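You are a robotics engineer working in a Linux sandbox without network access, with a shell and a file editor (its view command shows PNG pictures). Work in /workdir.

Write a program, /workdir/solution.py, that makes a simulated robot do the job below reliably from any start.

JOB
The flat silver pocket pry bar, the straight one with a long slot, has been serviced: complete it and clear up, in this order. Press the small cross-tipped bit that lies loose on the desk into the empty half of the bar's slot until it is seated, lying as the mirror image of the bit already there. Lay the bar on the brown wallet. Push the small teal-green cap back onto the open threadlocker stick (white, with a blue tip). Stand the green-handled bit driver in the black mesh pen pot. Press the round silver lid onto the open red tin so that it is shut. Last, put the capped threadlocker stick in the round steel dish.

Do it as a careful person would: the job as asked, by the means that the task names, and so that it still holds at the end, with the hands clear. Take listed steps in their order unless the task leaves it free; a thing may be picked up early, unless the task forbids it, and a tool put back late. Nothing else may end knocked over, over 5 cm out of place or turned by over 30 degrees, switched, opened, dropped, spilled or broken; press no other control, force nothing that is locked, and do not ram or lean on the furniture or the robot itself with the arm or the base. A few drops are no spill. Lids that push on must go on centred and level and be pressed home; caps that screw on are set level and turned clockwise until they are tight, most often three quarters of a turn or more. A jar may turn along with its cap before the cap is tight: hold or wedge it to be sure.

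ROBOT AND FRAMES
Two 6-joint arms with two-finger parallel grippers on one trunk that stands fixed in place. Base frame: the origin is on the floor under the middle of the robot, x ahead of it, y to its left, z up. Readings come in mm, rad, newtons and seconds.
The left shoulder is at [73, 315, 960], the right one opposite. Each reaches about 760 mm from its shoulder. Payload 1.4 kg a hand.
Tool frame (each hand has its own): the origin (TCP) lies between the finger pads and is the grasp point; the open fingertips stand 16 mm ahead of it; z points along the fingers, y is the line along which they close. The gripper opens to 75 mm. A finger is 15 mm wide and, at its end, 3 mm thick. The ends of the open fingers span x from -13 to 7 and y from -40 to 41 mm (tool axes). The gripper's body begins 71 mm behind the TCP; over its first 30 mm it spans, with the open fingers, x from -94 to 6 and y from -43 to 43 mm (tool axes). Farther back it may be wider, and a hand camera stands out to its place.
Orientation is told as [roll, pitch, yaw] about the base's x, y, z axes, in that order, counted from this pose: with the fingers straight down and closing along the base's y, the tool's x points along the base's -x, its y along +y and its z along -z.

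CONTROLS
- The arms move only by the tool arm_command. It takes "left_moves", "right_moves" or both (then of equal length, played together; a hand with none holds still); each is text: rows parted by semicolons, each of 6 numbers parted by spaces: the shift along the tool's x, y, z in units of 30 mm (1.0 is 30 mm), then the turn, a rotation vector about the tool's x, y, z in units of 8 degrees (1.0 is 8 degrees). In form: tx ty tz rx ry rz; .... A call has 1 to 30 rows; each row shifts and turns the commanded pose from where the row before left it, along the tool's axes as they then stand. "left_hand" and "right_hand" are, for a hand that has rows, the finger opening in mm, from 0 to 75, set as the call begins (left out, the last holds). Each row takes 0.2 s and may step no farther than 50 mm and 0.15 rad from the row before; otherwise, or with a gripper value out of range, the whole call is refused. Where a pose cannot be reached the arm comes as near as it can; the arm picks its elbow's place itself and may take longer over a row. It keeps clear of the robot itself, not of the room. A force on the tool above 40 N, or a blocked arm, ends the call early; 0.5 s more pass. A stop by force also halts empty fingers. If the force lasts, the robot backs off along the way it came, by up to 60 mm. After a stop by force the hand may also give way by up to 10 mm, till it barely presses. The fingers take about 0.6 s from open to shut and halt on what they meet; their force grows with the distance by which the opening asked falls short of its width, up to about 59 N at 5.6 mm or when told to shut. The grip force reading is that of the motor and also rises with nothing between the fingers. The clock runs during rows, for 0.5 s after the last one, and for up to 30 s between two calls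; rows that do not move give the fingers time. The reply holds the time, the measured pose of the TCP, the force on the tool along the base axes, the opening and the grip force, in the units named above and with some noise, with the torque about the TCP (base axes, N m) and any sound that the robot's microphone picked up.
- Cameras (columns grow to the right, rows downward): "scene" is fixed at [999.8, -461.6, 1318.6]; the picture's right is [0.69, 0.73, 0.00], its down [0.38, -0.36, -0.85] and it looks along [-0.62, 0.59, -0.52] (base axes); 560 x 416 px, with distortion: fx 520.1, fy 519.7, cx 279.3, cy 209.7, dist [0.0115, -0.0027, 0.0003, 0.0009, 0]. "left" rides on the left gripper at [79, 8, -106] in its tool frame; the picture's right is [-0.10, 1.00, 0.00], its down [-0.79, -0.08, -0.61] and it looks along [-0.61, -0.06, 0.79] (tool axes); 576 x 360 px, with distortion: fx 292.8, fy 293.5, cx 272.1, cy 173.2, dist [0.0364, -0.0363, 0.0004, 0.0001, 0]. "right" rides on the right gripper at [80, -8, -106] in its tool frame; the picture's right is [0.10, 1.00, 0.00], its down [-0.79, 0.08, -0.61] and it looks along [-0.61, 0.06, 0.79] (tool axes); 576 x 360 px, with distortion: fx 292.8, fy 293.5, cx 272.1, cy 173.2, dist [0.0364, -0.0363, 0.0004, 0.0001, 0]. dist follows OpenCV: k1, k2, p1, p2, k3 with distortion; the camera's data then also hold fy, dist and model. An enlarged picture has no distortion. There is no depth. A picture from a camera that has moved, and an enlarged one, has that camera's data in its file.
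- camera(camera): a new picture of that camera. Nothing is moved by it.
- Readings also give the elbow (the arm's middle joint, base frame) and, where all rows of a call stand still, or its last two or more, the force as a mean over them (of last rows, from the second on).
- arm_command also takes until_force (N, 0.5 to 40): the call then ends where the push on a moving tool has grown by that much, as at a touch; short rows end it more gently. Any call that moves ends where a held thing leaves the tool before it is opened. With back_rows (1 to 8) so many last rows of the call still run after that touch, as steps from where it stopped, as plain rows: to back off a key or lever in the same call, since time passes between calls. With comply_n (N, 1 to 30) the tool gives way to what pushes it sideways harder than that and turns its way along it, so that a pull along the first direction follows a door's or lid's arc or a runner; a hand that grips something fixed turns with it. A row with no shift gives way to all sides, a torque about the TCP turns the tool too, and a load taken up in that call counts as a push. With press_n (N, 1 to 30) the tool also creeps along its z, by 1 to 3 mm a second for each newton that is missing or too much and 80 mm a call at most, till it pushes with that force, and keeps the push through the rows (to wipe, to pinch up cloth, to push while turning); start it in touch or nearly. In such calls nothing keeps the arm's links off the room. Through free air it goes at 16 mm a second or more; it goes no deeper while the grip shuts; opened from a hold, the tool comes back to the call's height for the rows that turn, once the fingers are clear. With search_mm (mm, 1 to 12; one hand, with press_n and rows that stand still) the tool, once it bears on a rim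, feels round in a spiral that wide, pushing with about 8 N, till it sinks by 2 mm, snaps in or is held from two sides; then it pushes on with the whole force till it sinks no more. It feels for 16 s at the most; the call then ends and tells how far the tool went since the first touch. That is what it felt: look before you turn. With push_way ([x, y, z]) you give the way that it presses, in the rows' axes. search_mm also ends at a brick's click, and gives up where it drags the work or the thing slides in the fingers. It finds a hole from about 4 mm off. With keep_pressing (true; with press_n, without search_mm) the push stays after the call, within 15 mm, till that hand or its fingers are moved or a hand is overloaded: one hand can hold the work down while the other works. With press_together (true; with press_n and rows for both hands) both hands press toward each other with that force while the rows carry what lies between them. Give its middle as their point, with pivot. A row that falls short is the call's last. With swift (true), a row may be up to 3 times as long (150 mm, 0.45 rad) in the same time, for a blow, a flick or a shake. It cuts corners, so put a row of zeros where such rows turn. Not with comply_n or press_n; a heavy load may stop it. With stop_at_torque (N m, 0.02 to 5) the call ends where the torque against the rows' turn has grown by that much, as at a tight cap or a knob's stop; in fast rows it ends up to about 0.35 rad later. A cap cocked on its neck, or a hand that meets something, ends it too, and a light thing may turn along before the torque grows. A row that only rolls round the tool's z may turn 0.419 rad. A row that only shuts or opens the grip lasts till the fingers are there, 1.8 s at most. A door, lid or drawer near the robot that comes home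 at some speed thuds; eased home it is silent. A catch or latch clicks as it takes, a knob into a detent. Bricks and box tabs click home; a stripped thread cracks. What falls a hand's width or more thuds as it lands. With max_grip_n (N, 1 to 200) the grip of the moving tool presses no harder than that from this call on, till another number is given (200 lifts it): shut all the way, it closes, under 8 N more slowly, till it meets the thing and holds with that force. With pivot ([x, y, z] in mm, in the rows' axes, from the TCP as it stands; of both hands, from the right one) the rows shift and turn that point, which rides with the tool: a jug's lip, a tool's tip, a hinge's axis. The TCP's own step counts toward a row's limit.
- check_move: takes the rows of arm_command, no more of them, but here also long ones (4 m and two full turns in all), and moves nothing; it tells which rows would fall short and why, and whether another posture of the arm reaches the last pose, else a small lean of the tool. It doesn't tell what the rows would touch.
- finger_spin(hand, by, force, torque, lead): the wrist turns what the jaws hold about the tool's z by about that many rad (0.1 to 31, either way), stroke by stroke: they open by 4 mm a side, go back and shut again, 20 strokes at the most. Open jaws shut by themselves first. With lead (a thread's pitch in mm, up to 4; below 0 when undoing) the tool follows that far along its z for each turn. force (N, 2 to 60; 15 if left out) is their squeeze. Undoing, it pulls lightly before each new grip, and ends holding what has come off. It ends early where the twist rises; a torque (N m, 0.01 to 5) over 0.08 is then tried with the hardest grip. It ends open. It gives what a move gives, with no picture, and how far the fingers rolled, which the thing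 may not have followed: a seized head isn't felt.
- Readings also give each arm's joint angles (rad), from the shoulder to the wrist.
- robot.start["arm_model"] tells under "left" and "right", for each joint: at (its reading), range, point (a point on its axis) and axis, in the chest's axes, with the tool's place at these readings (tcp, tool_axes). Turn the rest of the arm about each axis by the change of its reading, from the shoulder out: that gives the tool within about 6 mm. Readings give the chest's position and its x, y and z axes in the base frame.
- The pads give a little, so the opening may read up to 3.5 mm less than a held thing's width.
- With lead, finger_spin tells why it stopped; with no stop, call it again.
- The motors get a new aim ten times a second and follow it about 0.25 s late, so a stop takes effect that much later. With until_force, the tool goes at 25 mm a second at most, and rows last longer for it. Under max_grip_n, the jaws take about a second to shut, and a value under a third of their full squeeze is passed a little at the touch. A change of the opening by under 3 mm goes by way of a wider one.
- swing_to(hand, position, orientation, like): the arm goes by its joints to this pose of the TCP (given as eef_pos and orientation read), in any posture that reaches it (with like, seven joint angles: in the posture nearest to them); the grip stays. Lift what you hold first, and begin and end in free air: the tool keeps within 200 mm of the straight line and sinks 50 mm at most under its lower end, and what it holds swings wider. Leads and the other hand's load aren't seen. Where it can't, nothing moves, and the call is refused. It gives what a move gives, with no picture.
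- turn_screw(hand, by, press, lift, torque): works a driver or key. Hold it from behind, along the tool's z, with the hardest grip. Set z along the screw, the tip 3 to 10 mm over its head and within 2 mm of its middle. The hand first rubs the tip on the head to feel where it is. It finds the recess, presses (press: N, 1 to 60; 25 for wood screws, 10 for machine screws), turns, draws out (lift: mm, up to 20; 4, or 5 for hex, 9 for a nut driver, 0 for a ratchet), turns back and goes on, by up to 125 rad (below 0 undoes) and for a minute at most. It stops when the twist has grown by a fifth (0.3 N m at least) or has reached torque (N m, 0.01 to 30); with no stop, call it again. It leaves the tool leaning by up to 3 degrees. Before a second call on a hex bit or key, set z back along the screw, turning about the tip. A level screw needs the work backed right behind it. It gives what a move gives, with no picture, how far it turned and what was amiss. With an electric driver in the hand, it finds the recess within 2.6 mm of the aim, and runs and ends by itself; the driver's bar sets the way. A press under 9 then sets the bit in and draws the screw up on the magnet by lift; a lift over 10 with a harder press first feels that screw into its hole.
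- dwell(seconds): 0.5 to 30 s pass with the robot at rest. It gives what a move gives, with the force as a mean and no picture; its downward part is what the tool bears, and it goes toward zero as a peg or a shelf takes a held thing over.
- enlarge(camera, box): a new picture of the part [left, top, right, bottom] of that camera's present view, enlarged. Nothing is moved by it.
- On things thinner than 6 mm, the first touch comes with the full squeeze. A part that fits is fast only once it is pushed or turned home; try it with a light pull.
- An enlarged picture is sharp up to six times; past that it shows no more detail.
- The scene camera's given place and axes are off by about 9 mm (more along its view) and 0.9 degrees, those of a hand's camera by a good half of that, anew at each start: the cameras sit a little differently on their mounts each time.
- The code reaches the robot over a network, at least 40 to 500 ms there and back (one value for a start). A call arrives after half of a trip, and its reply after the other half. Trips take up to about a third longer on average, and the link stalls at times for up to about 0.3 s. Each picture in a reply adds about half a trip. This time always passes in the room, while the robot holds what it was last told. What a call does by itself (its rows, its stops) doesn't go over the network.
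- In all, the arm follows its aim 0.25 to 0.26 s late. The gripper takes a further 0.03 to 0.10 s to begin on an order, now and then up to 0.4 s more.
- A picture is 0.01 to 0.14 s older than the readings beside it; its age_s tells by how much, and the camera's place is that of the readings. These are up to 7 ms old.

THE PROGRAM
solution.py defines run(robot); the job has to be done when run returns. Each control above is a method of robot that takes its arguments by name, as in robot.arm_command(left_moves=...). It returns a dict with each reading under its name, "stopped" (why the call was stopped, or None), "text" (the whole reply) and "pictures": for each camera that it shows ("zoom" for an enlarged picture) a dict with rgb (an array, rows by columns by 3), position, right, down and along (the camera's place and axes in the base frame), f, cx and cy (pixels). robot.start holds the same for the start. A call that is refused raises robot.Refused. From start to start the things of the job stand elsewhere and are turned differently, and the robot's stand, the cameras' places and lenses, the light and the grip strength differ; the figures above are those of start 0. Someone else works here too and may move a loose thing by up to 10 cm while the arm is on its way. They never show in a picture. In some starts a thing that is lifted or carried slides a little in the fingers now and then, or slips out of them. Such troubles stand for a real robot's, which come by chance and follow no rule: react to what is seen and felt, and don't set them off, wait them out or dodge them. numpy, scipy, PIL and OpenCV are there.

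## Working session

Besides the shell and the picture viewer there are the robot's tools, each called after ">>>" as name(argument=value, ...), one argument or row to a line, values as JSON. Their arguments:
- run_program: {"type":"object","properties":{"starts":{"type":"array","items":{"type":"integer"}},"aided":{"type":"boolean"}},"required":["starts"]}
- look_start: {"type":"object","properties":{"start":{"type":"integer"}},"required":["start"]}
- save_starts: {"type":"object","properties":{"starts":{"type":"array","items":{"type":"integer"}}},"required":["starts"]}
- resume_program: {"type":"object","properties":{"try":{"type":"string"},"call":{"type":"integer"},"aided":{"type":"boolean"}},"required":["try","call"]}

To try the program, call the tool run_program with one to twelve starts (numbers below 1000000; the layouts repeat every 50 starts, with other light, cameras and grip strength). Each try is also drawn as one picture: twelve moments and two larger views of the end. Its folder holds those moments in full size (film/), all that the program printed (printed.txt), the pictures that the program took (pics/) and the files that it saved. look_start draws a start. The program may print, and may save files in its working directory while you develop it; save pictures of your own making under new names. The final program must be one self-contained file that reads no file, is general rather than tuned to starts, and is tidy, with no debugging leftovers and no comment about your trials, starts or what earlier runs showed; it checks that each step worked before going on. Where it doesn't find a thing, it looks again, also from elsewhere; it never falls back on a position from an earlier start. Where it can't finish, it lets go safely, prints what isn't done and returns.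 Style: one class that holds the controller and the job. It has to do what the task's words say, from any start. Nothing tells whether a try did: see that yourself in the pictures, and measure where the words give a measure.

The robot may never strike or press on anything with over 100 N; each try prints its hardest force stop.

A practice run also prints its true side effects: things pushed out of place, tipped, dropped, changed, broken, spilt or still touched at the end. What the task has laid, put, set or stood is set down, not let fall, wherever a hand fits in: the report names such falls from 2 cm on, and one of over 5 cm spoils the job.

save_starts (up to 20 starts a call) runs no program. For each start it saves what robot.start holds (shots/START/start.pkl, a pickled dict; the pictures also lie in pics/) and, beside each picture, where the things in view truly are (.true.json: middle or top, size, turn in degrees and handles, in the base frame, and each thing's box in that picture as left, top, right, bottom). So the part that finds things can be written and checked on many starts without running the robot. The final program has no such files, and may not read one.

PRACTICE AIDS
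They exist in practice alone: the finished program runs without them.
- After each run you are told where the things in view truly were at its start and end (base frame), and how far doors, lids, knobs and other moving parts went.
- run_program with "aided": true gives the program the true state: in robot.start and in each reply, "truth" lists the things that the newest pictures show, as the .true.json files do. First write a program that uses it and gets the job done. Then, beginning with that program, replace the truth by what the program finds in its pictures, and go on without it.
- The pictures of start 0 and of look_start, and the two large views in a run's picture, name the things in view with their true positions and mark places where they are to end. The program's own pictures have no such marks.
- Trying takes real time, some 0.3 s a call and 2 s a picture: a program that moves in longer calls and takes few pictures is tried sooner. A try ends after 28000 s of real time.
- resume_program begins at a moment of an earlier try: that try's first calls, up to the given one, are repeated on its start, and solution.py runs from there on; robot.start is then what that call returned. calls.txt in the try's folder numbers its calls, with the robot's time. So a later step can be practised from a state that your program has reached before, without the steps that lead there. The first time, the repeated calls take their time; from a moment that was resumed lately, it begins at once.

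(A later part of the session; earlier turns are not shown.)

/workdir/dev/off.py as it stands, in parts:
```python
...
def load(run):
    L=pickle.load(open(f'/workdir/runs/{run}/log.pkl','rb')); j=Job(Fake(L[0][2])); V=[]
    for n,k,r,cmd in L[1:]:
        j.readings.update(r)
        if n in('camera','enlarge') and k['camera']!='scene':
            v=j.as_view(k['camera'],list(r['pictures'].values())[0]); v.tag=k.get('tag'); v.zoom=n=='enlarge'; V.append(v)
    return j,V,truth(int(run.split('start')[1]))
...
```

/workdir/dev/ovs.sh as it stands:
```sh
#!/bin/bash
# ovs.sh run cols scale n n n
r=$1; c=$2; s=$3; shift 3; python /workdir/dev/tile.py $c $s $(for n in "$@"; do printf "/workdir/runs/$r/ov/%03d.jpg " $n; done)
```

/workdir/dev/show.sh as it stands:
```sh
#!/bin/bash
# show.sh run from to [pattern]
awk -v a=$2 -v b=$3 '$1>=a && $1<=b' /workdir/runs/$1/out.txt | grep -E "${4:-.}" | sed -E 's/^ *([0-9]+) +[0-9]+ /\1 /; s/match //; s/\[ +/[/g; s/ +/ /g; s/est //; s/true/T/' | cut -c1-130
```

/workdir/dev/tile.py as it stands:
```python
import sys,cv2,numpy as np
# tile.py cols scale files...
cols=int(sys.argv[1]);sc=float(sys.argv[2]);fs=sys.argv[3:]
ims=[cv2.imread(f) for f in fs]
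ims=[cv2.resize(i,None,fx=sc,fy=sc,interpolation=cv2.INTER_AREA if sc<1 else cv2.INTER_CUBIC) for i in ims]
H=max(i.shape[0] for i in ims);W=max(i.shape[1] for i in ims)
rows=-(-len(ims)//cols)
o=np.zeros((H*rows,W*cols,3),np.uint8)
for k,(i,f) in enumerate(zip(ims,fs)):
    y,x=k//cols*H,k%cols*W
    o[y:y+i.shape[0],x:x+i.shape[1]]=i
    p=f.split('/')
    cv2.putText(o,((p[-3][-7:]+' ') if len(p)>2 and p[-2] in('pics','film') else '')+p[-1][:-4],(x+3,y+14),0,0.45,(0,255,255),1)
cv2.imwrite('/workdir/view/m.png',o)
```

>>> run_program(
  starts=[0,2,6,8,12,14],
  aided=true,
)

```text
start 0: the program ran to its end; ended at 429 s after 285 calls; force stops 0; side effects: none; picture: runs/018_start0/film.png
truly, at the start (base frame, mm): pocket pry bar middle [530.0, 460.0, 764.0], turned -47.0 degrees; wallet middle [559.0, 301.0, 769.0], turned 126.0 degrees; threadlocker stick middle [561.0, -23.0, 794.0], turned -52.0 degrees; magnetic bit handle middle [425.0, -75.0, 771.0], turned 25.0 degrees; pen pot middle [684.0, -133.0, 809.0], turned -46.0 degrees; lever-lid tin middle [384.0, 211.0, 789.0], turned -51.0 degrees; steel parts dish middle [691.0, 145.0, 781.0], turned 147.0 degrees; vernier calliper middle [124.0, 693.0, 763.0], turned -45.0 degrees; calliper slide middle [99.0, 734.0, 764.0], slid to -0.0 (shut 0.0, open 100.0); pry bar cover plate middle [522.0, 468.0, 768.0], turned -47.0 degrees; flat bit middle [523.0, 468.0, 766.0], turned -47.0 degrees; polishing cloth middle [353.0, 892.0, 761.0]; cross bit middle [459.0, 332.0, 763.0], turned -45.0 degrees; bunch of keys middle [629.0, 615.0, 763.0], turned -15.0 degrees; kitchen scale middle [109.0, 964.0, 769.0], turned -43.0 degrees; tin lid middle [276.0, 177.0, 764.0], turned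 -45.0 degrees
truly, at the end (base frame, mm): pocket pry bar middle [558.0, 301.0, 782.0], turned -54.0 degrees; wallet middle [559.0, 300.0, 769.0], turned 126.0 degrees; threadlocker stick middle [560.0, -23.0, 794.0], turned -52.0 degrees; magnetic bit handle middle [688.0, -131.0, 825.0], turned -179.0 degrees; pen pot middle [684.0, -133.0, 809.0], turned -46.0 degrees; lever-lid tin middle [384.0, 212.0, 789.0], turned -51.0 degrees; steel parts dish middle [691.0, 145.0, 781.0], turned 147.0 degrees; pry bar cover plate middle [551.0, 311.0, 786.0], turned -54.0 degrees; flat bit middle [552.0, 310.0, 784.0], turned -54.0 degrees; tin lid middle [390.0, 213.0, 818.0], turned 13.0 degrees; bunch of keys middle [629.0, 615.0, 763.0], turned -15.0 degrees; cross bit middle [571.0, 284.0, 783.0], turned -54.0 degrees; vernier calliper middle [124.0, 693.0, 763.0], turned -45.0 degrees; calliper slide middle [99.0, 734.0, 764.0], slid to -0.0 (shut 0.0, open 100.0); coin middle [686.0, 693.0, 761.0], turned -45.0 degrees; wristwatch middle [743.0, 474.0, 765.0], turned -48.0 degrees
truly, parts that move: calliper slide slides from 0 (shut) to 100 (open) mm: -0 at the start, -0 to -0 on the way, -0 at the end
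the lid did not snap home
no hand can take the lid to the tin
no hand can take the lid to the tin
no hand can take the lid to the tin
no hand can take the lid to the tin
no hand can take the lid to the tin
no hand can take the lid to the tin
Not done: shut the tin; put the stick in the dish

start 2: the program ran to its end; ended at 102 s after 32 calls; force stops 0; side effects: none; picture: runs/018_start2/film.png
truly, at the start (base frame, mm): pocket pry bar middle [618.0, 250.0, 764.0], turned -92.0 degrees; wallet middle [487.0, 106.0, 769.0], turned -87.0 degrees; threadlocker stick middle [393.0, 24.0, 794.0], turned -92.0 degrees; magnetic bit handle middle [232.0, 65.0, 771.0], turned -80.0 degrees; pen pot middle [339.0, -214.0, 809.0], turned -104.0 degrees; lever-lid tin middle [352.0, 125.0, 789.0], turned 130.0 degrees; steel parts dish middle [609.0, -93.0, 781.0], turned 95.0 degrees; tin lid middle [320.0, 230.0, 764.0], turned -90.0 degrees; left cross screw middle [526.0, -314.0, 777.0], turned -84.0 degrees; right cross screw middle [529.0, -338.0, 777.0], turned -84.0 degrees; cross bit middle [477.0, 210.0, 763.0], turned -90.0 degrees; screw test block middle [530.0, -350.0, 770.0], turned -84.0 degrees; threadlocker cap middle [397.0, -100.0, 772.0], turned -90.0 degrees; pry bar cover plate middle [618.0, 262.0, 768.0], turned -92.0 degrees; flat bit middle [618.0, 261.0, 766.0], turned -92.0 degrees; marker pen middle [590.0, -450.0, 769.0], turned 2.0 degrees
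truly, at the end (base frame, mm): pocket pry bar middle [618.0, 250.0, 764.0], turned -92.0 degrees; wallet middle [487.0, 106.0, 769.0], turned -87.0 degrees; threadlocker stick middle [393.0, 24.0, 794.0], turned -92.0 degrees; magnetic bit handle middle [232.0, 65.0, 771.0], turned -80.0 degrees; pen pot middle [339.0, -214.0, 809.0], turned -104.0 degrees; lever-lid tin middle [352.0, 125.0, 789.0], turned 130.0 degrees; steel parts dish middle [609.0, -93.0, 781.0], turned 95.0 degrees; right slotted screw middle [534.0, -386.0, 777.0], turned -84.0 degrees; left slotted screw middle [531.0, -362.0, 777.0], turned -84.0 degrees; screw test block middle [530.0, -350.0, 770.0], turned -84.0 degrees; pencil middle [580.0, -485.0, 764.0], turned -4.0 degrees; right cross screw middle [529.0, -338.0, 777.0], turned -84.0 degrees; left cross screw middle [526.0, -314.0, 777.0], turned -84.0 degrees; marker pen middle [590.0, -450.0, 769.0], turned 2.0 degrees; vernier calliper middle [495.0, 702.0, 763.0], turned -90.0 degrees; calliper slide middle [507.0, 749.0, 764.0], slid to -0.0 (shut 0.0, open 100.0)
truly, parts that move: calliper slide slides from 0 (shut) to 100 (open) mm: -0 at the start, -0 to -0 on the way, -0 at the end
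no hand can take the bit to the bar
no hand can take the bit to the bar
no hand can take the bit to the bar
no hand can take the bit to the bar
no hand can take the bit to the bar
no hand can take the bit to the bar
no hand can take the bit to the bar
Not done: press the bit into the bar; lay the bar on the wallet; cap the stick; stand the driver in the pot; shut the tin; put the stick in the dish

start 6: the program ran to its end; ended at 215 s after 121 calls; force stops 6, the hardest at 40 N; side effects: none; picture: runs/018_start6/film.png
truly, at the start (base frame, mm): pocket pry bar middle [601.0, 300.0, 764.0], turned -92.0 degrees; wallet middle [524.0, 115.0, 769.0], turned -126.0 degrees; threadlocker stick middle [402.0, -15.0, 794.0], turned -95.0 degrees; magnetic bit handle middle [258.0, 53.0, 771.0], turned -68.0 degrees; pen pot middle [441.0, -260.0, 809.0], turned 34.0 degrees; lever-lid tin middle [378.0, 83.0, 789.0], turned 71.0 degrees; steel parts dish middle [543.0, -81.0, 781.0], turned -15.0 degrees; tin lid middle [370.0, 280.0, 764.0], turned -90.0 degrees; cross bit middle [461.0, 260.0, 763.0], turned -90.0 degrees; right cross screw middle [579.0, -288.0, 777.0], turned -84.0 degrees; left cross screw middle [576.0, -264.0, 777.0], turned -84.0 degrees; left slotted screw middle [581.0, -312.0, 777.0], turned -84.0 degrees; screw test block middle [580.0, -300.0, 770.0], turned -84.0 degrees; right slotted screw middle [584.0, -336.0, 777.0], turned -84.0 degrees; pry bar cover plate middle [601.0, 312.0, 768.0], turned -92.0 degrees; flat bit middle [601.0, 311.0, 766.0], turned -92.0 degrees
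truly, at the end (base frame, mm): pocket pry bar middle [609.0, 300.0, 764.0], turned -85.0 degrees; wallet middle [524.0, 115.0, 769.0], turned -126.0 degrees; threadlocker stick middle [402.0, -15.0, 794.0], turned -95.0 degrees; magnetic bit handle middle [258.0, 53.0, 771.0], turned -68.0 degrees; pen pot middle [441.0, -260.0, 809.0], turned 34.0 degrees; lever-lid tin middle [378.0, 83.0, 789.0], turned 71.0 degrees; steel parts dish middle [543.0, -81.0, 781.0], turned -15.0 degrees; tin lid middle [370.0, 280.0, 764.0], turned -90.0 degrees; cross bit middle [459.0, 262.0, 763.0], turned -91.0 degrees; right slotted screw middle [584.0, -336.0, 777.0], turned -84.0 degrees; left slotted screw middle [581.0, -312.0, 777.0], turned -84.0 degrees; pencil middle [630.0, -435.0, 764.0], turned -4.0 degrees; screw test block middle [580.0, -300.0, 770.0], turned -84.0 degrees; right cross screw middle [579.0, -288.0, 777.0], turned -84.0 degrees; marker pen middle [640.0, -400.0, 769.0], turned 2.0 degrees; pry bar cover plate middle [608.0, 312.0, 768.0], turned -85.0 degrees
the left arm was stopped: stopped in row 3 (left hand): the force on the tool passed its limit at 40 N (the readings are from after the stop); the commanded pose is now the measured one
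the left arm was stopped: stopped in row 7 (left hand): the force on the tool passed its limit at 40 N (the readings are from after the stop); the commanded pose is now the measured one
the left arm was stopped: stopped in row 7 (left hand): the force on the tool passed its limit at 40 N (the readings are from after the stop); the commanded pose is now the measured one
the left arm was stopped: stopped in row 11 (left hand): the force on the tool passed its limit at 40 N (the readings are from after the stop); the commanded pose is now the measured one
the left arm was stopped: stopped in row 4 (left hand): the force on the tool passed its limit at 40 N (the readings are from after the stop); the commanded pose is now the measured one
the bit cannot be taken to the bar as it is held
the bit cannot be taken to the bar as it is held
Not done: press the bit into the bar; lay the bar on the wallet; cap the stick; stand the driver in the pot; shut the tin; put the stick in the dish

start 8: the program ran to its end; ended at 696 s after 506 calls; force stops 1, the hardest at 40 N; side effects: none; picture: runs/018_start8/film.png
truly, at the start (base frame, mm): pocket pry bar middle [494.0, 282.0, 764.0], turned -47.0 degrees; wallet middle [535.0, 121.0, 769.0], turned 139.0 degrees; threadlocker stick middle [429.0, 7.0, 794.0], turned 7.0 degrees; magnetic bit handle middle [516.0, -202.0, 771.0], turned 71.0 degrees; pen pot middle [786.0, -260.0, 809.0], turned 79.0 degrees; lever-lid tin middle [325.0, -13.0, 789.0], turned 88.0 degrees; steel parts dish middle [721.0, 40.0, 781.0], turned -108.0 degrees; socket-end screw middle [453.0, 327.0, 767.0], turned -47.0 degrees; notch screw middle [470.0, 309.0, 767.0], turned -47.0 degrees; pry bar cover plate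 middle [486.0, 291.0, 768.0], turned -47.0 degrees; flat bit middle [487.0, 290.0, 766.0], turned -47.0 degrees; tip-end screw middle [527.0, 246.0, 767.0], turned -47.0 degrees; cross bit middle [423.0, 154.0, 763.0], turned -45.0 degrees; tin lid middle [346.0, 106.0, 764.0], turned -45.0 degrees; threadlocker cap middle [585.0, -122.0, 772.0], turned -45.0 degrees; bunch of keys middle [700.0, 544.0, 763.0], turned -15.0 degrees
truly, at the end (base frame, mm): pocket pry bar middle [533.0, 121.0, 782.0], turned -57.0 degrees; wallet middle [535.0, 121.0, 769.0], turned 139.0 degrees; threadlocker stick middle [703.0, 56.0, 808.0], turned 21.0 degrees; magnetic bit handle middle [789.0, -262.0, 825.0], turned -61.0 degrees; pen pot middle [786.0, -260.0, 809.0], turned 80.0 degrees; lever-lid tin middle [327.0, -14.0, 789.0], turned 88.0 degrees; steel parts dish middle [721.0, 40.0, 781.0], turned -108.0 degrees; vernier calliper middle [88.0, 515.0, 763.0], turned -45.0 degrees; calliper slide middle [63.0, 557.0, 764.0], slid to -0.0 (shut 0.0, open 100.0); polishing cloth middle [424.0, 821.0, 761.0]; bunch of keys middle [700.0, 544.0, 763.0], turned -15.0 degrees; pry bar cover plate middle [527.0, 131.0, 786.0], turned -57.0 degrees; kitchen scale middle [73.0, 787.0, 769.0], turned -43.0 degrees
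truly, parts that move: calliper slide slides from 0 (shut) to 100 (open) mm: -0 at the start, -0 to -0 on the way, -0 at the end
the left arm was stopped: stopped in row 6 (left hand): the held thing left the tool; the commanded pose is now the measured one
the lid did not snap home
the dish is not where it was
the capped stick is not where it was
the capped stick is not where it was
the capped stick is not where it was
the capped stick is not where it was
the capped stick is not where it was
All done.

start 12: the program ran to its end; ended at 878 s after 631 calls; force stops 0; side effects: none; picture: runs/018_start12/film.png
truly, at the start (base frame, mm): pocket pry bar middle [514.0, 373.0, 764.0], turned -47.0 degrees; wallet middle [670.0, 312.0, 769.0], turned -39.0 degrees; threadlocker stick middle [520.0, -7.0, 794.0], turned 162.0 degrees; magnetic bit handle middle [458.0, -91.0, 771.0], turned 59.0 degrees; pen pot middle [738.0, -210.0, 809.0], turned -145.0 degrees; lever-lid tin middle [484.0, 93.0, 789.0], turned -35.0 degrees; steel parts dish middle [670.0, 57.0, 781.0], turned -48.0 degrees; vernier calliper middle [109.0, 606.0, 763.0], turned -45.0 degrees; calliper slide middle [84.0, 648.0, 764.0], slid to -0.0 (shut 0.0, open 100.0); pry bar cover plate middle [506.0, 381.0, 768.0], turned -47.0 degrees; polishing cloth middle [388.0, 857.0, 761.0]; threadlocker cap middle [606.0, -30.0, 772.0], turned -45.0 degrees; cross bit middle [443.0, 245.0, 763.0], turned -45.0 degrees; kitchen scale middle [93.0, 878.0, 769.0], turned -43.0 degrees; bunch of keys middle [665.0, 580.0, 763.0], turned -15.0 degrees; tin lid middle [311.0, 141.0, 764.0], turned -45.0 degrees
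truly, at the end (base frame, mm): pocket pry bar middle [667.0, 311.0, 782.0], turned -9.0 degrees; wallet middle [670.0, 312.0, 769.0], turned -39.0 degrees; threadlocker stick middle [669.0, 60.0, 808.0], turned 144.0 degrees; magnetic bit handle middle [743.0, -210.0, 825.0], turned 19.0 degrees; pen pot middle [738.0, -210.0, 809.0], turned -145.0 degrees; lever-lid tin middle [483.0, 99.0, 789.0], turned -31.0 degrees; steel parts dish middle [670.0, 57.0, 781.0], turned -48.0 degrees; vernier calliper middle [109.0, 606.0, 763.0], turned -45.0 degrees; bunch of keys middle [665.0, 580.0, 763.0], turned -15.0 degrees; calliper slide middle [84.0, 648.0, 764.0], slid to -0.0 (shut 0.0, open 100.0); pry bar cover plate middle [655.0, 313.0, 786.0], turned -9.0 degrees; flat bit middle [656.0, 313.0, 784.0], turned -9.0 degrees; polishing cloth middle [388.0, 857.0, 761.0]; cross bit middle [690.0, 307.0, 785.0], turned -9.0 degrees; coin middle [721.0, 658.0, 761.0], turned -45.0 degrees; coin middle [742.0, 622.0, 761.0], turned -45.0 degrees
truly, parts that move: calliper slide slides from 0 (shut) to 100 (open) mm: -0 at the start, -0 to -0 on the way, -0 at the end
the driver is not where it was
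the right arm was stopped: stopped in row 11 (right hand): the held thing left the tool; the commanded pose is now the measured one
the lid did not snap home
the lid did not snap home
All done.

start 14: the program ran to its end; ended at 680 s after 397 calls; force stops 0; side effects: none; picture: runs/018_start14/film.png
truly, at the start (base frame, mm): pocket pry bar middle [486.0, 345.0, 764.0], turned -47.0 degrees; wallet middle [565.0, 199.0, 769.0], turned -104.0 degrees; threadlocker stick middle [389.0, -8.0, 794.0], turned 57.0 degrees; magnetic bit handle middle [494.0, -40.0, 771.0], turned -163.0 degrees; pen pot middle [665.0, -252.0, 809.0], turned 6.0 degrees; lever-lid tin middle [401.0, 97.0, 789.0], turned 28.0 degrees; steel parts dish middle [639.0, 47.0, 781.0], turned 41.0 degrees; cross bit middle [416.0, 218.0, 763.0], turned -45.0 degrees; pry bar cover plate middle [478.0, 354.0, 768.0], turned -47.0 degrees; flat bit middle [479.0, 353.0, 766.0], turned -47.0 degrees; socket-end screw middle [445.0, 390.0, 767.0], turned -47.0 degrees; tip-end screw middle [520.0, 309.0, 767.0], turned -47.0 degrees; tin lid middle [276.0, 106.0, 764.0], turned -45.0 degrees; threadlocker cap middle [578.0, -58.0, 772.0], turned -45.0 degrees; bunch of keys middle [629.0, 544.0, 763.0], turned -15.0 degrees; wristwatch middle [743.0, 403.0, 765.0], turned -48.0 degrees
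truly, at the end (base frame, mm): pocket pry bar middle [562.0, 201.0, 782.0], turned 60.0 degrees; wallet middle [565.0, 199.0, 769.0], turned -105.0 degrees; threadlocker stick middle [388.0, -8.0, 794.0], turned 57.0 degrees; magnetic bit handle middle [444.0, -95.0, 771.0], turned -170.0 degrees; pen pot middle [665.0, -252.0, 809.0], turned 6.0 degrees; lever-lid tin middle [401.0, 97.0, 789.0], turned 28.0 degrees; steel parts dish middle [639.0, 47.0, 781.0], turned 41.0 degrees; bunch of keys middle [629.0, 544.0, 763.0], turned -15.0 degrees; vernier calliper middle [81.0, 579.0, 763.0], turned -45.0 degrees; calliper slide middle [56.0, 621.0, 764.0], slid to -0.0 (shut 0.0, open 100.0); polishing cloth middle [353.0, 821.0, 761.0]; cross bit middle [574.0, 222.0, 784.0], turned 60.0 degrees; flat bit middle [557.0, 192.0, 784.0], turned 60.0 degrees; pry bar cover plate middle [556.0, 191.0, 786.0], turned 60.0 degrees; coin middle [686.0, 622.0, 761.0], turned -45.0 degrees; coin middle [707.0, 587.0, 761.0], turned -45.0 degrees
truly, parts that move: calliper slide slides from 0 (shut) to 100 (open) mm: -0 at the start, -0 to -0 on the way, -0 at the end
the right arm was stopped: stopped in row 12 (right hand): the held thing left the tool; the commanded pose is now the measured one
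the driver is not where it was
the right arm does not settle
the right arm does not settle
the right arm does not settle
the right arm does not settle
the right arm does not settle
Not done: stand the driver in the pot; shut the tin; put the stick in the dish
```

```bash
cd /workdir && dev/show.sh 018_start0 195 290 | grep -v "tin sc" | cut -c1-110 | head -100
```

```text
196 settle 2 from [-0.6 0.1 -7.9] to [0.8 0.1 0.5] [0.1 -0.6 0.7]
197 l f811 lid sc0.83 q0.89 sh0.94 su3 [377.9 211.8 822.8] 60 0 T [385 213 822] 15 0
200 settle 2 from [2. 0.3 0.9] to [0.3 -0. -0.6] [0.1 -0.4 -0.1]
201 l f787 lid sc0.82 q0.88 sh0.94 su0 [379.4 212.2 823.9] 60 0 T [386 213 824] 15 0
203 settle 1 from [1. 1. -0.] to [0.3 0.5 -0.2] [-0.2 -0.1 -1. ]
204 l f830 lid sc0.84 q0.91 sh0.94 su2 [380.1 211.8 823.6] 61 0 T [387 213 824] 16 0
206 settle 1 from [1.7 0.6 0.3] to [-0.2 -0.1 -0.3] [-0.3 0.4 0.9]
207 [1. -0.1 3.3] F [0.9, -0.8, 1.0]
208 [0.4 0.2 1.2] F [-3.1, 0.4, 1.9]
209 [0.6 0.3 1.3] F [1.8, -2.0, 4.0]
209 descend True
209 RELEASE lid [0.7 0.3 55.8]
216 settle 2 from [0.1 -1. -6.5] to [-0.4 -0.1 -0.3] [0. -0.3 1. ]
217 [0.8 -0.2 0.7] F [0.6, -0.3, 1.4]
218 [0.7 0.3 -0.9] F [0.5, -0.3, 1.9]
219 [0.9 0.4 -1.3] F [-3.8, 1.4, 3.9]
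219 descend True
220 [0.7 0.3 -1.6] F [-0.9, 0.9, 3.6]
221 [0.2 -0.5 -2.4] F [-0.9, 0.6, 7.7]
222 [-0.1 -0.5 -2.9] F [0.1, 0.9, 11.1]
223 [-0.5 -0.3 -3.6] F [-1.2, 0.6, 14.7]
224 [-0.9 -0.5 -4.2] F [-2.5, 0.8, 18.0]
225 [-2.8 -0.5 -5.9] F [-0.2, 1.4, 23.0]
226 [-4.2 -0.3 -8.3] F [1.8, 0.5, 27.2]
227 [0.4 -1.1 -2.1] F [-3.7, 2.4, 5.2]
227 press None
231 l f637 lid sc0.81 q0.90 sh0.86 su3 [381.2 212.1 817.6] 60 9 T [389 213 818] 14 9
234 settle 1 from [-0.5 0.4 -6.9] to [-0.2 0.3 -0. ] [0.2 -0.3 0. ]
235 [1.7 0.5 1.6] F [-0.9, 0.1, 1.2]
236 [0.9 0.1 -1. ] F [-2.9, 0.0, 3.2]
237 [1.2 0.2 -1.1] F [1.3, -1.0, 3.5]
237 descend True
244 settle 7 from [-3.2 0.5 -1. ] to [-0.5 -0.1 -1.5] [0.1 -1.5 -1.2]
245 [-0.2 -0.3 0.6] F [1.2, -0.4, 3.3]
246 [-0.8 -0.5 -0.4] F [-1.8, 0.4, 8.0]
247 [-0.9 -0. -0.9] F [-1.8, 0.3, 11.5]
248 [-1.4 -0.8 -1.5] F [-0.7, 0.8, 15.0]
249 [-1.5 -0.5 -2.2] F [-1.3, 0.0, 19.8]
250 [-2.2 -0.9 -3.1] F [-1.6, 0.0, 24.1]
251 [-5.1 0.2 -5.9] F [1.1, -1.6, 26.2]
252 [-6.1 0.8 -8.3] F [-0.3, 0.7, 30.5]
253 [-0.5 -0.9 0.3] F [1.6, -0.5, 5.6]
253 press None
257 l f653 lid sc0.86 q0.86 sh0.86 su0 [381.2 212.2 817.4] 59 9 T [389 213 818] 13 9
260 settle 1 from [-1.1 0.4 -8.1] to [-0.7 0.2 0.6] [0.3 -0.4 0. ]
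261 [1.6 0.2 0.6] F [4.1, -1.8, 1.0]
262 [1.3 0.4 -1.1] F [-4.0, 1.7, 3.1]
263 [1.4 -0.2 -1.1] F [2.4, -1.5, 4.6]
263 descend True
271 settle 8 from [-3.3 0.7 -1. ] to [-1.3 -0.6 -1.3] [1.2 -1.1 0.6]
272 [0.3 -1.2 0.4] F [-2.3, 2.0, 4.2]
273 [0. -1. -0.2] F [1.1, 0.2, 7.7]
274 [-0.4 -1.1 -0.9] F [1.1, -0.3, 11.6]
275 [-0.6 -0.7 -1.6] F [-0.4, 0.6, 15.5]
276 [-0.9 -0.5 -2.1] F [-1.6, -0.2, 20.0]
277 [-2.1 -0.7 -3.1] F [-0.5, -0.3, 24.5]
278 [-4.6 0.6 -6. ] F [-0.3, 0.9, 25.7]
279 [0.4 -0.2 0.5] F [-1.8, 0.7, 3.8]
279 press None
283 l f653 lid sc0.87 q0.88 sh0.87 su0 [382. 212.2 817.8] 59 9 T [390 213 818] 13 9
283 SETBACK Setback('the lid did not snap home')
284 SETBACK Setback('no hand can take the lid to the tin')
284 SETBACK Setback('no hand can take the lid to the tin')
284 SETBACK Setback('no hand can take the lid to the tin')
284 SETBACK Setback('no hand can take the lid to the tin')
284 SETBACK Setback('no hand can take the lid to the tin')
284 SETBACK Setback('no hand can take the lid to the tin')
```

```bash
cd /workdir && dev/ovs.sh 018_start0 3 0.9 197 204 205 230 231 283; dev/show.sh 018_start0 185 231 "tin sc" | cut -c1-100
```

```text
187 l f633 tin sc0.72 q0.50 sh0.53 su2 [378.7 212.2 788.2] 0 0 T [384 211 789] -51 0
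187 l f633 tin sc0.73 q0.54 sh0.54 su2 [378.8 212.5 788.2] 1 0 T [384 211 789] -51 0
190 l f576 tin sc0.66 q0.42 sh0.51 su5 [378.5 211.6 788.2] 1 0 T [384 211 789] -51 0
190 l f576 tin sc0.67 q0.41 sh0.52 su2 [377.7 209.9 788.2] -0 0 T [384 211 789] -51 0
194 l f576 tin sc0.67 q0.50 sh0.51 su1 [378.4 211.6 788.2] 1 0 T [384 211 789] -51 0
194 l f576 tin sc0.68 q0.51 sh0.52 su1 [377.9 211.4 788.2] -2 0 T [384 211 789] -51 0
198 l f543 tin sc0.77 q0.31 sh0.38 su6 [378.8 211.9 788.2] 1 0 T [384 211 789] -51 0
198 l f543 tin sc0.77 q0.53 sh0.44 su4 [379.4 211.7 788.2] -0 0 T [384 211 789] -51 0
202 l f549 tin sc0.75 q0.42 sh0.47 su16 [379.9 212.4 788.2] 0 0 T [384 211 789] -51 0
202 l f549 tin sc0.77 q0.35 sh0.36 su1 [381.9 214.8 788.2] -0 0 T [384 211 789] -51 0
205 l f549 tin sc0.75 q0.37 sh0.45 su15 [380.6 212.5 788.2] 1 0 T [384 211 789] -51 0
205 l f549 tin sc0.78 q0.44 sh0.38 su2 [382.6 212. 788.2] 0 0 T [384 211 789] -51 0
230 l f620 tin sc0.75 q0.41 sh0.29 su4 [380.1 212.8 788.2] 1 0 T [384 212 789] -51 0
230 l f620 tin sc0.78 q0.40 sh0.30 su1 [379.3 213.4 788.2] -2 0 T [384 212 789] -51 0
```

View /workdir/view/m.png

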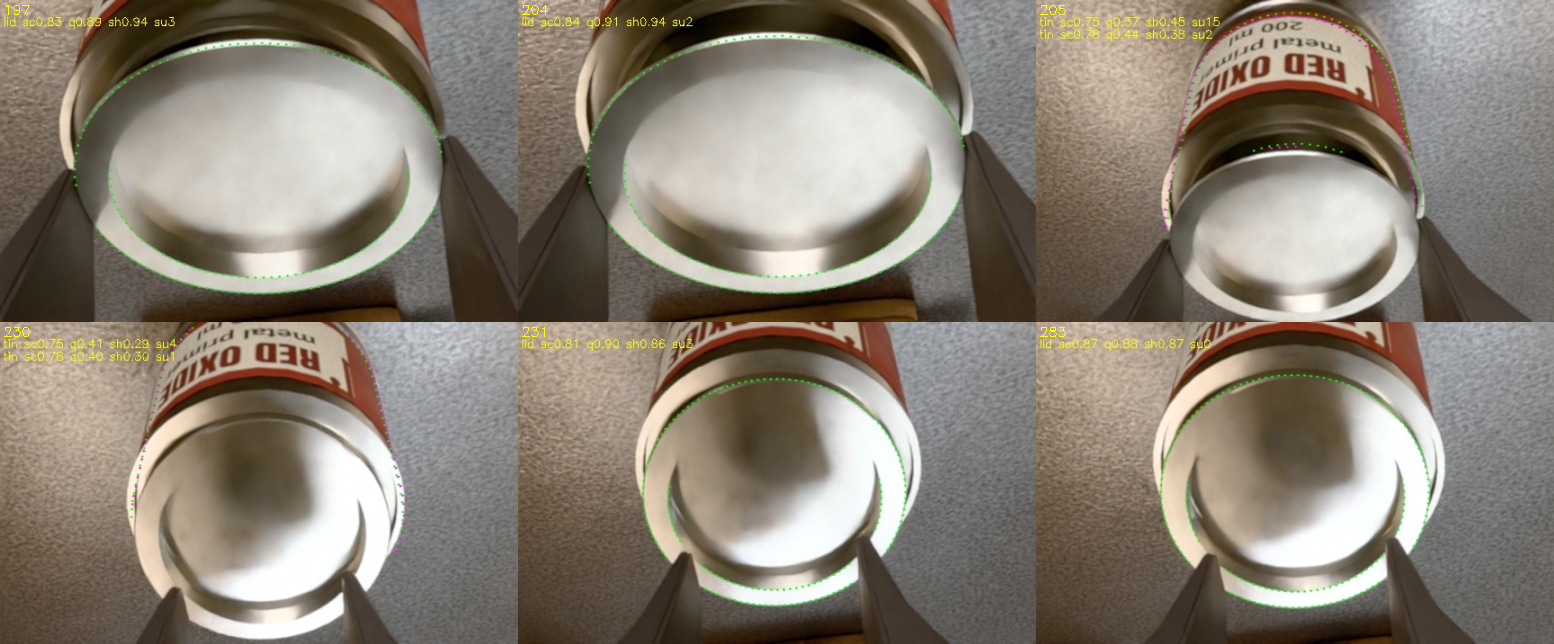

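```bash
cd /workdir && cat dev/refine2.py | head -70; python - <<'E'
import pickle,cv2,numpy as np
ims=[]
for run,i in (('018_start0',187),('018_start0',230)):
    L=pickle.load(open(f'/workdir/runs/{run}/log.pkl','rb'))
    im=list(L[i][2]['pictures'].values())[0]['rgb']; print(im.shape)
    ims.append(cv2.resize(im[:,100:480,::-1],None,fx=2,fy=2,interpolation=cv2.INTER_CUBIC))
cv2.imwrite('view/m.png',np.hstack(ims))
E
```

```text
"""offline: refine shape parameters over views; pose nudges are in the thing's own frame and may be shared by groups"""
from off import *
from scipy.spatial import cKDTree
def dense(j,name,v,state,pose):
    p,d,s=j.outline(name,v,state,pose)
    seen=inverse(j.eye(v,state))@pose
    return j.traced(v,seen,p,d)+(seen,p)
def refine(name,setter,p0,items,prior,rounds=7,reach=(4,3,2.5,2,2,1.5,1.5),sp=1.0):
    """items: list of [job,view,state,pose,group]"""
    keys=list(p0); p=np.array([p0[k] for k in keys],float); G=sorted({it[4] for it in items}); ch={g:np.zeros(6) for g in G}
    def setp(p): setter(SimpleNamespace(**dict(zip(keys,p))))
    def at(it): return it[3]@nudged(np.eye(4),ch[it[4]])
    for r in range(rounds):
        setp(p); E=[]; rc=reach[min(r,len(reach)-1)]
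        for it in items:
            px,n,seen,pts=dense(it[0],name,it[1],it[2],at(it))
            m,cl=it[0].nearest_edges(it[1],px,n,rc); E.append((px,n,m,cl,seen,pts))
        N=len(p)+6*len(G); A=[];b=[];rms=[]; Jp=[np.zeros((len(e[0]),len(p))) for e in E]
        for k in range(len(p)):
            q=p.copy(); q[k]+=0.05; setp(q)
            for i,it in enumerate(items):
                px2,n2,_,_=dense(it[0],name,it[1],it[2],at(it)); px,n,m,cl,seen,pts=E[i]
                dd,ii=cKDTree(np.c_[px2,8*doubled(n2)]).query(np.c_[px,8*doubled(n)])
                g=((px2[ii]-px)*n2[ii]).sum(1)*np.sign((n2[ii]*n).sum(1))
                Jp[i][:,k]=np.where((dd<5)&(abs(g)<0.12*it[1].f/seen[2,3]),g/0.05,0)
        setp(p)
        for i,it in enumerate(items):
            px,n,m,cl,seen,pts=E[i]; o=len(p)+6*G.index(it[4])
            rows=np.einsum('nk,nkj->nj',n,pixel_motion(it[1],carry(seen,pts),seen[:3,3]))@np.kron(np.eye(2),seen[:3,:3])
            w=np.sqrt(cl/(1+(m/(0.6*rc))**2)**2)/0.7
            a=np.zeros((len(m),N)); a[:,:len(p)]=Jp[i]; a[:,o:o+6]=rows
            A.append(a*w[:,None]); b.append(m*w); rms.append(np.mean(cl*(abs(m)<1)))
        for i,g in enumerate(G):
            a=np.zeros((6,N)); a[:,len(p)+6*i:len(p)+6*i+6]=np.diag(1/prior); A.append(a); b.append(-ch[g]/prior)
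        a=np.zeros((len(p),N)); a[:,:len(p)]=np.eye(len(p))/sp; A.append(a); b.append((np.array([p0[k] for k in keys])-p)/sp)
        x=np.linalg.lstsq(np.vstack(A),np.concatenate(b),rcond=None)[0]
        p=p+x[:len(p)]
        for i,g in enumerate(G): ch[g]=ch[g]+x[len(p)+6*i:len(p)+6*i+6]
    setp(p); print(name,{k:round(float(x),2) for k,x in zip(keys,p)},np.round(rms,2))
    return [at(it) for it in items],ch
def show(j,name,v,st,pose,up=1,gamma=.6,crop=None):
    im=cv2.resize((255*(v.rgb[:,:,::-1]/255)**gamma).astype(np.uint8),None,fx=up,fy=up,interpolation=cv2.INTER_CUBIC)
    P=(dense(j,name,v,st,pose)[0]+0.5)*up-0.5
    for a in P: cv2.circle(im,(int(a[0]*16),int(a[1]*16)),12,(0,255,0),-1,cv2.LINE_AA,4)
    if crop:
        c=np.clip((P.min(0)+P.max(0))/2-np.array(crop)/2,0,np.array(im.shape[1::-1])-crop).astype(int); im=im[c[1]:c[1]+crop[1],c[0]:c[0]+crop[0]]
    return im
(358, 576, 3)
(358, 576, 3)
```

View /workdir/view/m.png

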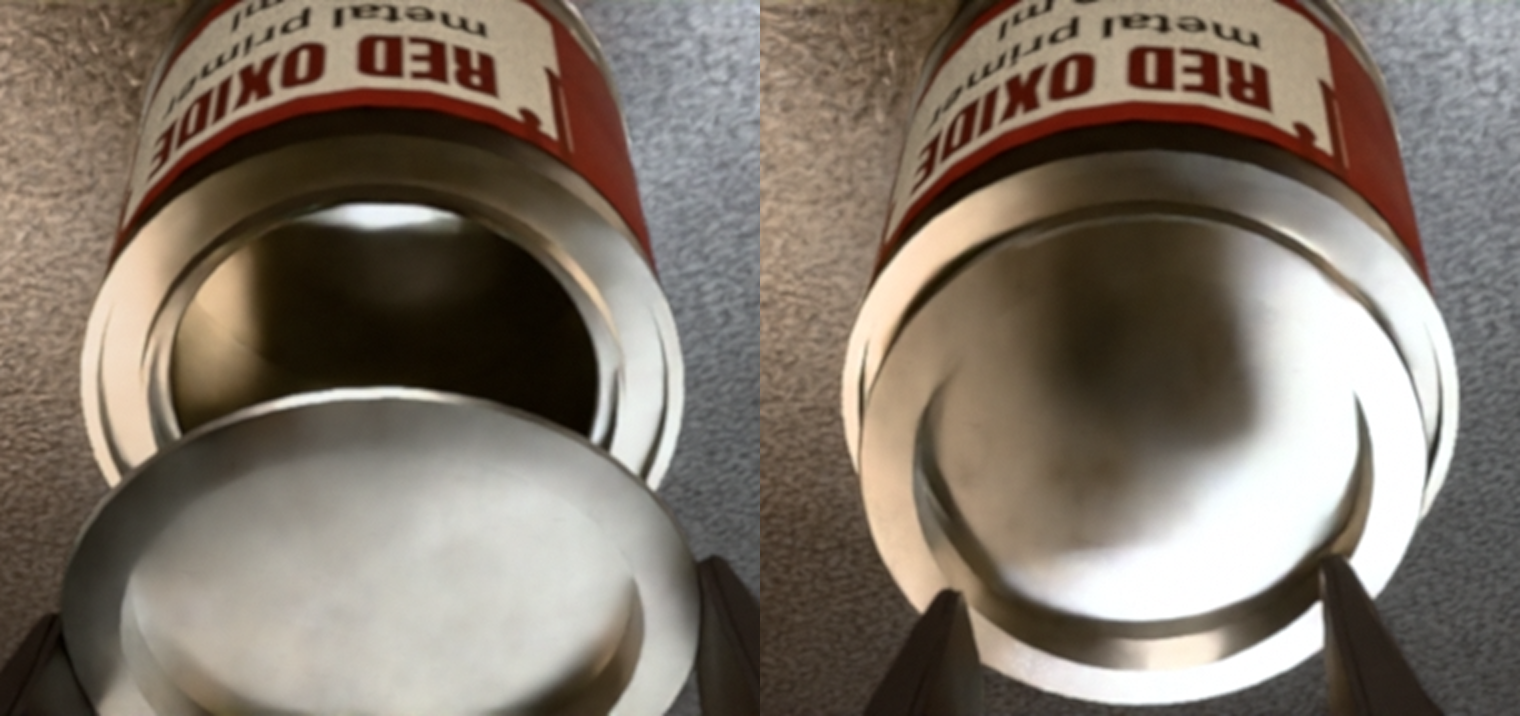

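```bash
cd /workdir && for r in 018_start8 018_start12; do echo $r; a=$(grep "STEP shut_tin" runs/$r/out.txt | awk '{print $1}'); b=$(grep "STEP put_stick" runs/$r/out.txt | awk '{print $1}'); dev/show.sh $r $a $b | awk '/RELEASE/{print prev; print ptin} / lid sc/{prev=$0} / tin sc/{ptin=$0} /^[0-9]+ \[/{last=$0} /press/{print l2} /^[0-9]+ \[/{l2=l1; l1=$0} /RELEASE|SETBACK|SOUND|STOP|PLAN/{print}' | cut -c1-100; done
```

```text
018_start8
188 PLAN lid left tilt 5 [0. -0. 19.] 0.4s 
202 STOP clock: 308.3
203 SETBACK Setback('the left arm was stopped: stopped in row 6 (left hand): the held thing left the
210 PLAN lid left tilt 5 [0. -0. 19.] 0.4s 
242 l f803 lid sc0.77 q0.89 sh0.91 su1 [326.3 -11.9 823.9] 43 1 T [328 -13 823] -12 1
243 l f594 tin sc0.80 q0.35 sh0.36 su0 [326.7 -12.6 788.3] -2 0 T [325 -13 789] 88 0
246 RELEASE lid [1. -0.5 55.6]
262 [-5. 1.5 -8. ] F [-0.5, 0.8, 27.1]
283 [-3.9 1.9 -7.3] F [0.7, 0.2, 27.6]
301 [-3.5 1. -7.6] F [-0.7, 1.2, 26.0]
306 SETBACK Setback('the lid did not snap home')
307 PLAN lid left tilt 5 [1. -2. 19.] 0.4s 
335 l f727 lid sc0.85 q0.76 sh0.93 su0 [327.9 -11.5 824.7] -77 1 T [325 -14 824] -129 2
336 l f618 tin sc0.97 q0.76 sh0.32 su2 [326.8 -11.4 788.3] -1 0 T [325 -13 789] 88 0
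338 RELEASE lid [1.8 -0.3 54.5]
355 [-5.7 -2. -7.1] F [0.8, 0.6, 23.4]
376 SOUND snap
376 [-6.8 -0.8 -8.7] F [0.5, 0.4, 27.5]
378 PLAN capped stick left tilt 50 [-4. 4. 52.] 1.2s 
018_start12
250 PLAN lid left tilt 5 [0. -0. 19.] 0.5s 
277 l f754 lid sc0.81 q0.91 sh0.93 su0 [481.1 95.7 822.3] 106 0 T [486 98 819] 61 0
278 l f563 tin sc0.81 q0.68 sh0.40 su2 [480.3 95.2 788.2] 1 0 T [484 93 789] -35 0
280 RELEASE lid [0.8 0.5 57. ]
303 [-4.3 2.7 -8.6] F [-0.5, 0.4, 27.8]
325 [-2.7 3. -6.4] F [0.0, -0.3, 27.6]
356 [-5.2 4.3 -8.1] F [-1.0, 0.8, 27.6]
361 SETBACK Setback('the lid did not snap home')
362 PLAN lid left tilt 5 [-0. 0. 19.] 0.3s 
431 l f732 lid sc0.81 q0.93 sh0.91 su0 [480.3 97.1 823.8] -59 0 T [482 99 821] -104 1
432 l f557 tin sc0.80 q0.66 sh0.42 su1 [479.6 96.1 788.2] 1 0 T [480 95 789] -35 0
434 RELEASE lid [-0.2 0.1 57.3]
457 [-5.3 3.2 -8.2] F [-1.1, -0.2, 27.2]
480 [-4.2 1.8 -7.6] F [1.2, -0.7, 28.9]
506 [-5.4 3.3 -8.3] F [-0.8, 0.5, 26.5]
511 SETBACK Setback('the lid did not snap home')
512 PLAN lid left tilt 5 [-1. 2. 19.] 0.3s 
552 l f685 lid sc0.75 q0.81 sh0.93 su0 [479.2 96.3 822.4] -43 0 T [480 98 819] -88 2
553 l f581 tin sc0.80 q0.77 sh0.30 su17 [479.3 96.3 788.2] 1 0 T [480 99 789] -34 0
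560 RELEASE lid [0.6 -0.4 57.8]
583 SOUND snap
583 [-2.1 3.8 -7.3] F [0.4, -0.9, 28.4]
585 PLAN capped stick left tilt 50 [-5. 3. 52.] 0.7s 
```

```bash
cd /workdir && for r in 018_start8 018_start12 018_start14; do echo $r; n=$(grep "STOP" runs/$r/out.txt | head -1| awk '{print $1}'); dev/show.sh $r $((n-6)) $((n+9)) | cut -c1-100 | grep -v "^[a-z]"; done
```

```text
018_start8
197 settle 2 from [1. 0.2 -0.3] to [-0.9 0.2 -0.1] [-1. -0.1 0. ]
198 l f818 lid sc0.94 q0.94 sh1.00 su1 [344.5 107. 763.6] 0 0 T [346 106 764] -45 0
199 settle 1 from [-0.9 0.3 -11.7] to [-0.9 0.1 -0.6] [-0.2 -0.2 -0.2]
200 l f793 lid sc0.93 q0.88 sh1.00 su3 [344.7 107.2 763.6] 0 0 T [346 106 764] -45 0
201 TAKE lid width 67.5 [3.2 1.3 19. ]
202 STOP clock: 308.3
203 SETBACK Setback('the left arm was stopped: stopped in row 6 (left hand): the held thing left the
210 l f882 lid sc0.97 q0.94 sh1.00 su3 [346.9 106.2 763.5] -1 0 T [348 106 764] -56 0
210 PLAN lid left tilt 5 [0. -0. 19.] 0.4s 
018_start12
202 settle 1 from [1.1 -1.5 -28.5] to [0.1 1.2 -0.1] [0.1 -0.1 0.3]
203 r f632 driver sc0.58 q0.54 sh0.83 su6 [452.8 -88.2 771.5] 59 0 T [458 -91 771] 59 0
203 r f632 driver sc0.58 q0.54 sh0.83 su3 [451.6 -90.1 771.5] 59 0 T [458 -91 771] 59 0
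204 settle 1 from [-0.5 -0. -28.1] to [-0.4 -0.9 0.3] [0.1 -0.2 -0.1]
205 r f617 driver sc0.53 q0.56 sh0.80 su2 [452.8 -88.2 771.5] 59 0 T [458 -91 771] 59 0
205 r f617 driver sc0.53 q0.54 sh0.81 su1 [451.3 -89.4 771.5] 59 0 T [458 -91 771] 59 0
206 TAKE driver width 25.0 [-39.2 0. 26.5]
208 STOP clock: 305.8
209 SETBACK Setback('the right arm was stopped: stopped in row 11 (right hand): the held thing left 
216 r f741 driver sc0.62 q0.59 sh0.90 su3 [443.6 -68. 771.5] 85 0 T [450 -76 771] 85 60
216 r f741 driver sc0.35 q0.36 sh0.92 su3 [433.2 -66.3 771.5] -91 0 T [450 -76 771] 85 60
216 PLAN driver right tilt 20 [-49. 0. 19.] 1.1s 
018_start14
156 settle 6 from [-0.1 -0.3 -29. ] to [-0.5 -0. 0.7] [-0.7 -0.1 0.2]
157 r f507 driver sc0.51 q0.46 sh0.44 su1 [478.7 -41.4 771.5] -163 0 T [494 -40 771] -163 0
157 r f507 driver sc0.51 q0.45 sh0.46 su1 [479.8 -41.4 771.5] -163 0 T [494 -40 771] -163 0
158 TAKE driver width 24.4 [48.3 -0.4 3.9]
160 STOP clock: 280.5
161 SETBACK Setback('the right arm was stopped: stopped in row 12 (right hand): the held thing left 
168 r f662 driver sc0.58 q0.42 sh0.91 su0 [466.7 -23.5 771.5] 178 0 T [478 -21 771] 179 0
168 r f662 driver sc0.34 q0.22 sh0.89 su1 [467.8 -22.6 771.5] 4 0 T [478 -21 771] 179 0
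168 PLAN driver right tilt 15 [-46. 2. 25.] 1.2s 
```

```bash
cd /workdir && dev/show.sh 018_start6 0 70 | cut -c1-110 | grep -v "^[a-z]" | head -60
```

```text
5 l f567 fingers sc0.87 q0.94 sh0.55 su1 
16 r f570 fingers sc0.70 q0.77 sh0.55 su2 
27 l f751 bar sc0.61 q0.52 sh0.99 su13 [578.4 288.9 763.5] 88 0 T [601 300 764] -92 0
27 l f751 bar sc0.81 q0.83 sh0.99 su17 [581.4 299.7 763.5] -92 0 T [601 300 764] -92 0
30 r f1352 bit sc0.62 q0.31 sh0.92 su0 [546.4 -413.8 763.2] 1 0 T [461 260 763] -90 0
30 r f1352 bit sc0.66 q0.41 sh0.94 su3 [553. -415.3 763.2] 178 0 T [461 260 763] -90 0
33 l f1657 bit sc0.53 q0.86 sh1.00 su0 [440.5 259.7 763.2] 90 0 T [461 260 763] -90 0
33 l f1657 bit sc0.39 q0.27 sh1.00 su1 [437.8 259. 763.2] -95 0 T [461 260 763] -90 0
33 found ['cap', 'stick', 'wallet', 'tin', 'lid', 'dish', 'pot', 'driver', 'bar', 'bit']
33 STEP seat_bit
33 PLAN bit left tilt 0 [-8. 0. 16.] 0.8s 
36 l f1397 bit sc0.75 q0.88 sh0.94 su2 [440.9 259.6 763.2] 90 0 T [461 260 763] -90 0
37 settle 1 from [2.7 -1.7 -31.2] to [0.9 -0.3 1.3] [0.1 -0.1 -0.1]
38 l f1387 bit sc0.72 q0.85 sh0.94 su0 [440.8 259.6 763.2] 90 0 T [461 260 763] -90 0
41 settle 3 from [0.6 -0.4 -10.4] to [0. -0.3 -0.3] [0.4 0.2 -0.1]
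42 [0.3 0.5 -0. ] F [3.1, -1.0, 1.3]
43 [0.2 0.5 -0.3] F [3.2, -1.1, 2.7]
43 descend True
45 l f1269 bit sc0.80 q0.86 sh0.94 su3 [440.8 259.7 763.2] 90 0 T [461 260 763] -90 0
46 TAKE bit width 6.1 [8.8 0.8 16.7]
48 l f1146 bit sc0.76 q0.78 sh0.51 su0 [439.7 259.2 776.7] 91 0 T [460 260 777] -90 3
50 l f1240 bit sc0.89 q0.88 sh0.50 su0 [578.8 276. 793.7] 88 1 T [571 278 775] -93 8
51 l f616 bar sc0.51 q0.59 sh0.41 su14 [582.9 297.1 763.5] -92 0 T [601 300 764] -92 0
51 l f616 bar sc0.54 q0.35 sh0.42 su9 [586.4 289.8 763.5] -96 0 T [601 300 764] -92 0
56 settle 5 from [0.5 -4. -22.9] to [0.5 -1.3 0.4] [0.8 -0.2 -0.6]
57 l f1316 bit sc0.79 q0.90 sh0.51 su0 [581.6 274.5 778.3] 89 1 T [593 273 779] -92 3
58 l f546 bar sc0.58 q0.39 sh0.38 su34 [583.7 297. 763.5] -91 0 T [601 300 764] -92 0
58 l f546 bar sc0.79 q0.97 sh0.35 su6 [589.7 301.1 763.5] -91 0 T [601 300 764] -92 0
62 STOP clock: 122.8
63 SETBACK Setback('the left arm was stopped: stopped in row 3 (left hand): the force on the tool passed its l
65 l f1240 bit sc0.65 q0.70 sh0.48 su1 [615. 272.4 905.3] 88 13 T [620 273 901] -93 10
66 STOP clock: 129.1
67 SETBACK Setback('the left arm was stopped: stopped in row 7 (left hand): the force on the tool passed its l
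69 l f1255 bit sc0.67 q0.79 sh0.48 su0 [616.9 271.6 888.3] 89 12 T [626 272 891] -93 11
70 STOP clock: 135.4
```

```bash
cd /workdir && dev/show.sh 018_start2 0 70 | cut -c1-110 | grep -v "^[a-z]" | head -14; echo; dev/show.sh 018_start14 168 232 | cut -c1-110 | grep -v "^[a-z]" | awk '!($1==p && /sc0/){print} {p=$1}' | head -30
```

```text
7 l f570 fingers sc0.83 q0.76 sh0.55 su1 
18 r f570 fingers sc0.89 q0.89 sh0.55 su2 
29 l f886 bar sc0.61 q0.50 sh0.99 su6 [625.3 244.9 763.5] 87 0 T [618 250 764] -92 0
29 l f886 bar sc0.81 q0.77 sh0.99 su8 [626.9 242.1 763.5] -93 0 T [618 250 764] -92 0
31 l f1629 bit sc0.59 q0.71 sh0.95 su0 [487.2 201.8 763.2] 90 0 T [477 210 763] -90 0
31 l f1629 bit sc0.44 q0.27 sh0.94 su4 [486.8 199.4 763.2] -81 0 T [477 210 763] -90 0
31 found ['cap', 'stick', 'wallet', 'tin', 'lid', 'dish', 'pot', 'driver', 'bar', 'bit']
31 STEP seat_bit
31 SETBACK Setback('no hand can take the bit to the bar')
31 SETBACK Setback('no hand can take the bit to the bar')
31 SETBACK Setback('no hand can take the bit to the bar')
31 SETBACK Setback('no hand can take the bit to the bar')
31 SETBACK Setback('no hand can take the bit to the bar')
31 SETBACK Setback('no hand can take the bit to the bar')

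168 r f662 driver sc0.58 q0.42 sh0.91 su0 [466.7 -23.5 771.5] 178 0 T [478 -21 771] 179 0
168 PLAN driver right tilt 15 [-46. 2. 25.] 1.2s 
171 r f923 driver sc0.14 q0.26 sh0.26 su3 [466.2 -24.3 771.5] 178 0 T [444 -95 771] -169 0
171 SETBACK Setback('the driver is not where it was')
180 r f626 driver sc0.66 q0.36 sh0.85 su2 [431.9 -96.8 771.5] -170 0 T [444 -95 771] -170 0
180 PLAN driver right tilt 0 [-46. 0. 20.] 1.5s 
183 r f823 driver sc0.83 q0.65 sh0.28 su9 [431.4 -95.9 771.5] -170 0 T [444 -95 771] -170 0
192 settle 9 from [-11.5 -4.6 -21.7] to [-13.6 -6.8 7.9] [-1.2 4.1 -0.6]
193 r f659 driver sc0.73 q0.71 sh0.30 su5 [431.1 -95.5 771.5] -170 0 T [444 -95 771] -170 0
202 settle 9 from [-14.1 -5.7 8.4] to [-14.7 -7.8 6.3] [-1.2 4.1 -0.7]
203 r f684 driver sc0.74 q0.60 sh0.29 su1 [431. -95.4 771.5] -170 0 T [444 -95 771] -170 0
212 settle 9 from [-14.8 -7.5 6.4] to [-13.4 -5.9 8.8] [-1. 4. -0.6]
213 r f659 driver sc0.72 q0.70 sh0.30 su1 [430.9 -95.3 771.5] -170 0 T [444 -95 771] -170 0
222 settle 9 from [-13.6 -5.9 8.8] to [-13.1 -5.7 8.4] [-0.7 4.2 -0.6]
222 SETBACK Setback('the right arm does not settle')
223 PLAN driver right tilt 0 [-46. 0. 20.] 1.1s 
226 r f883 driver sc0.83 q0.74 sh0.25 su3 [430.9 -95.5 771.5] -170 0 T [444 -95 771] -170 0
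```

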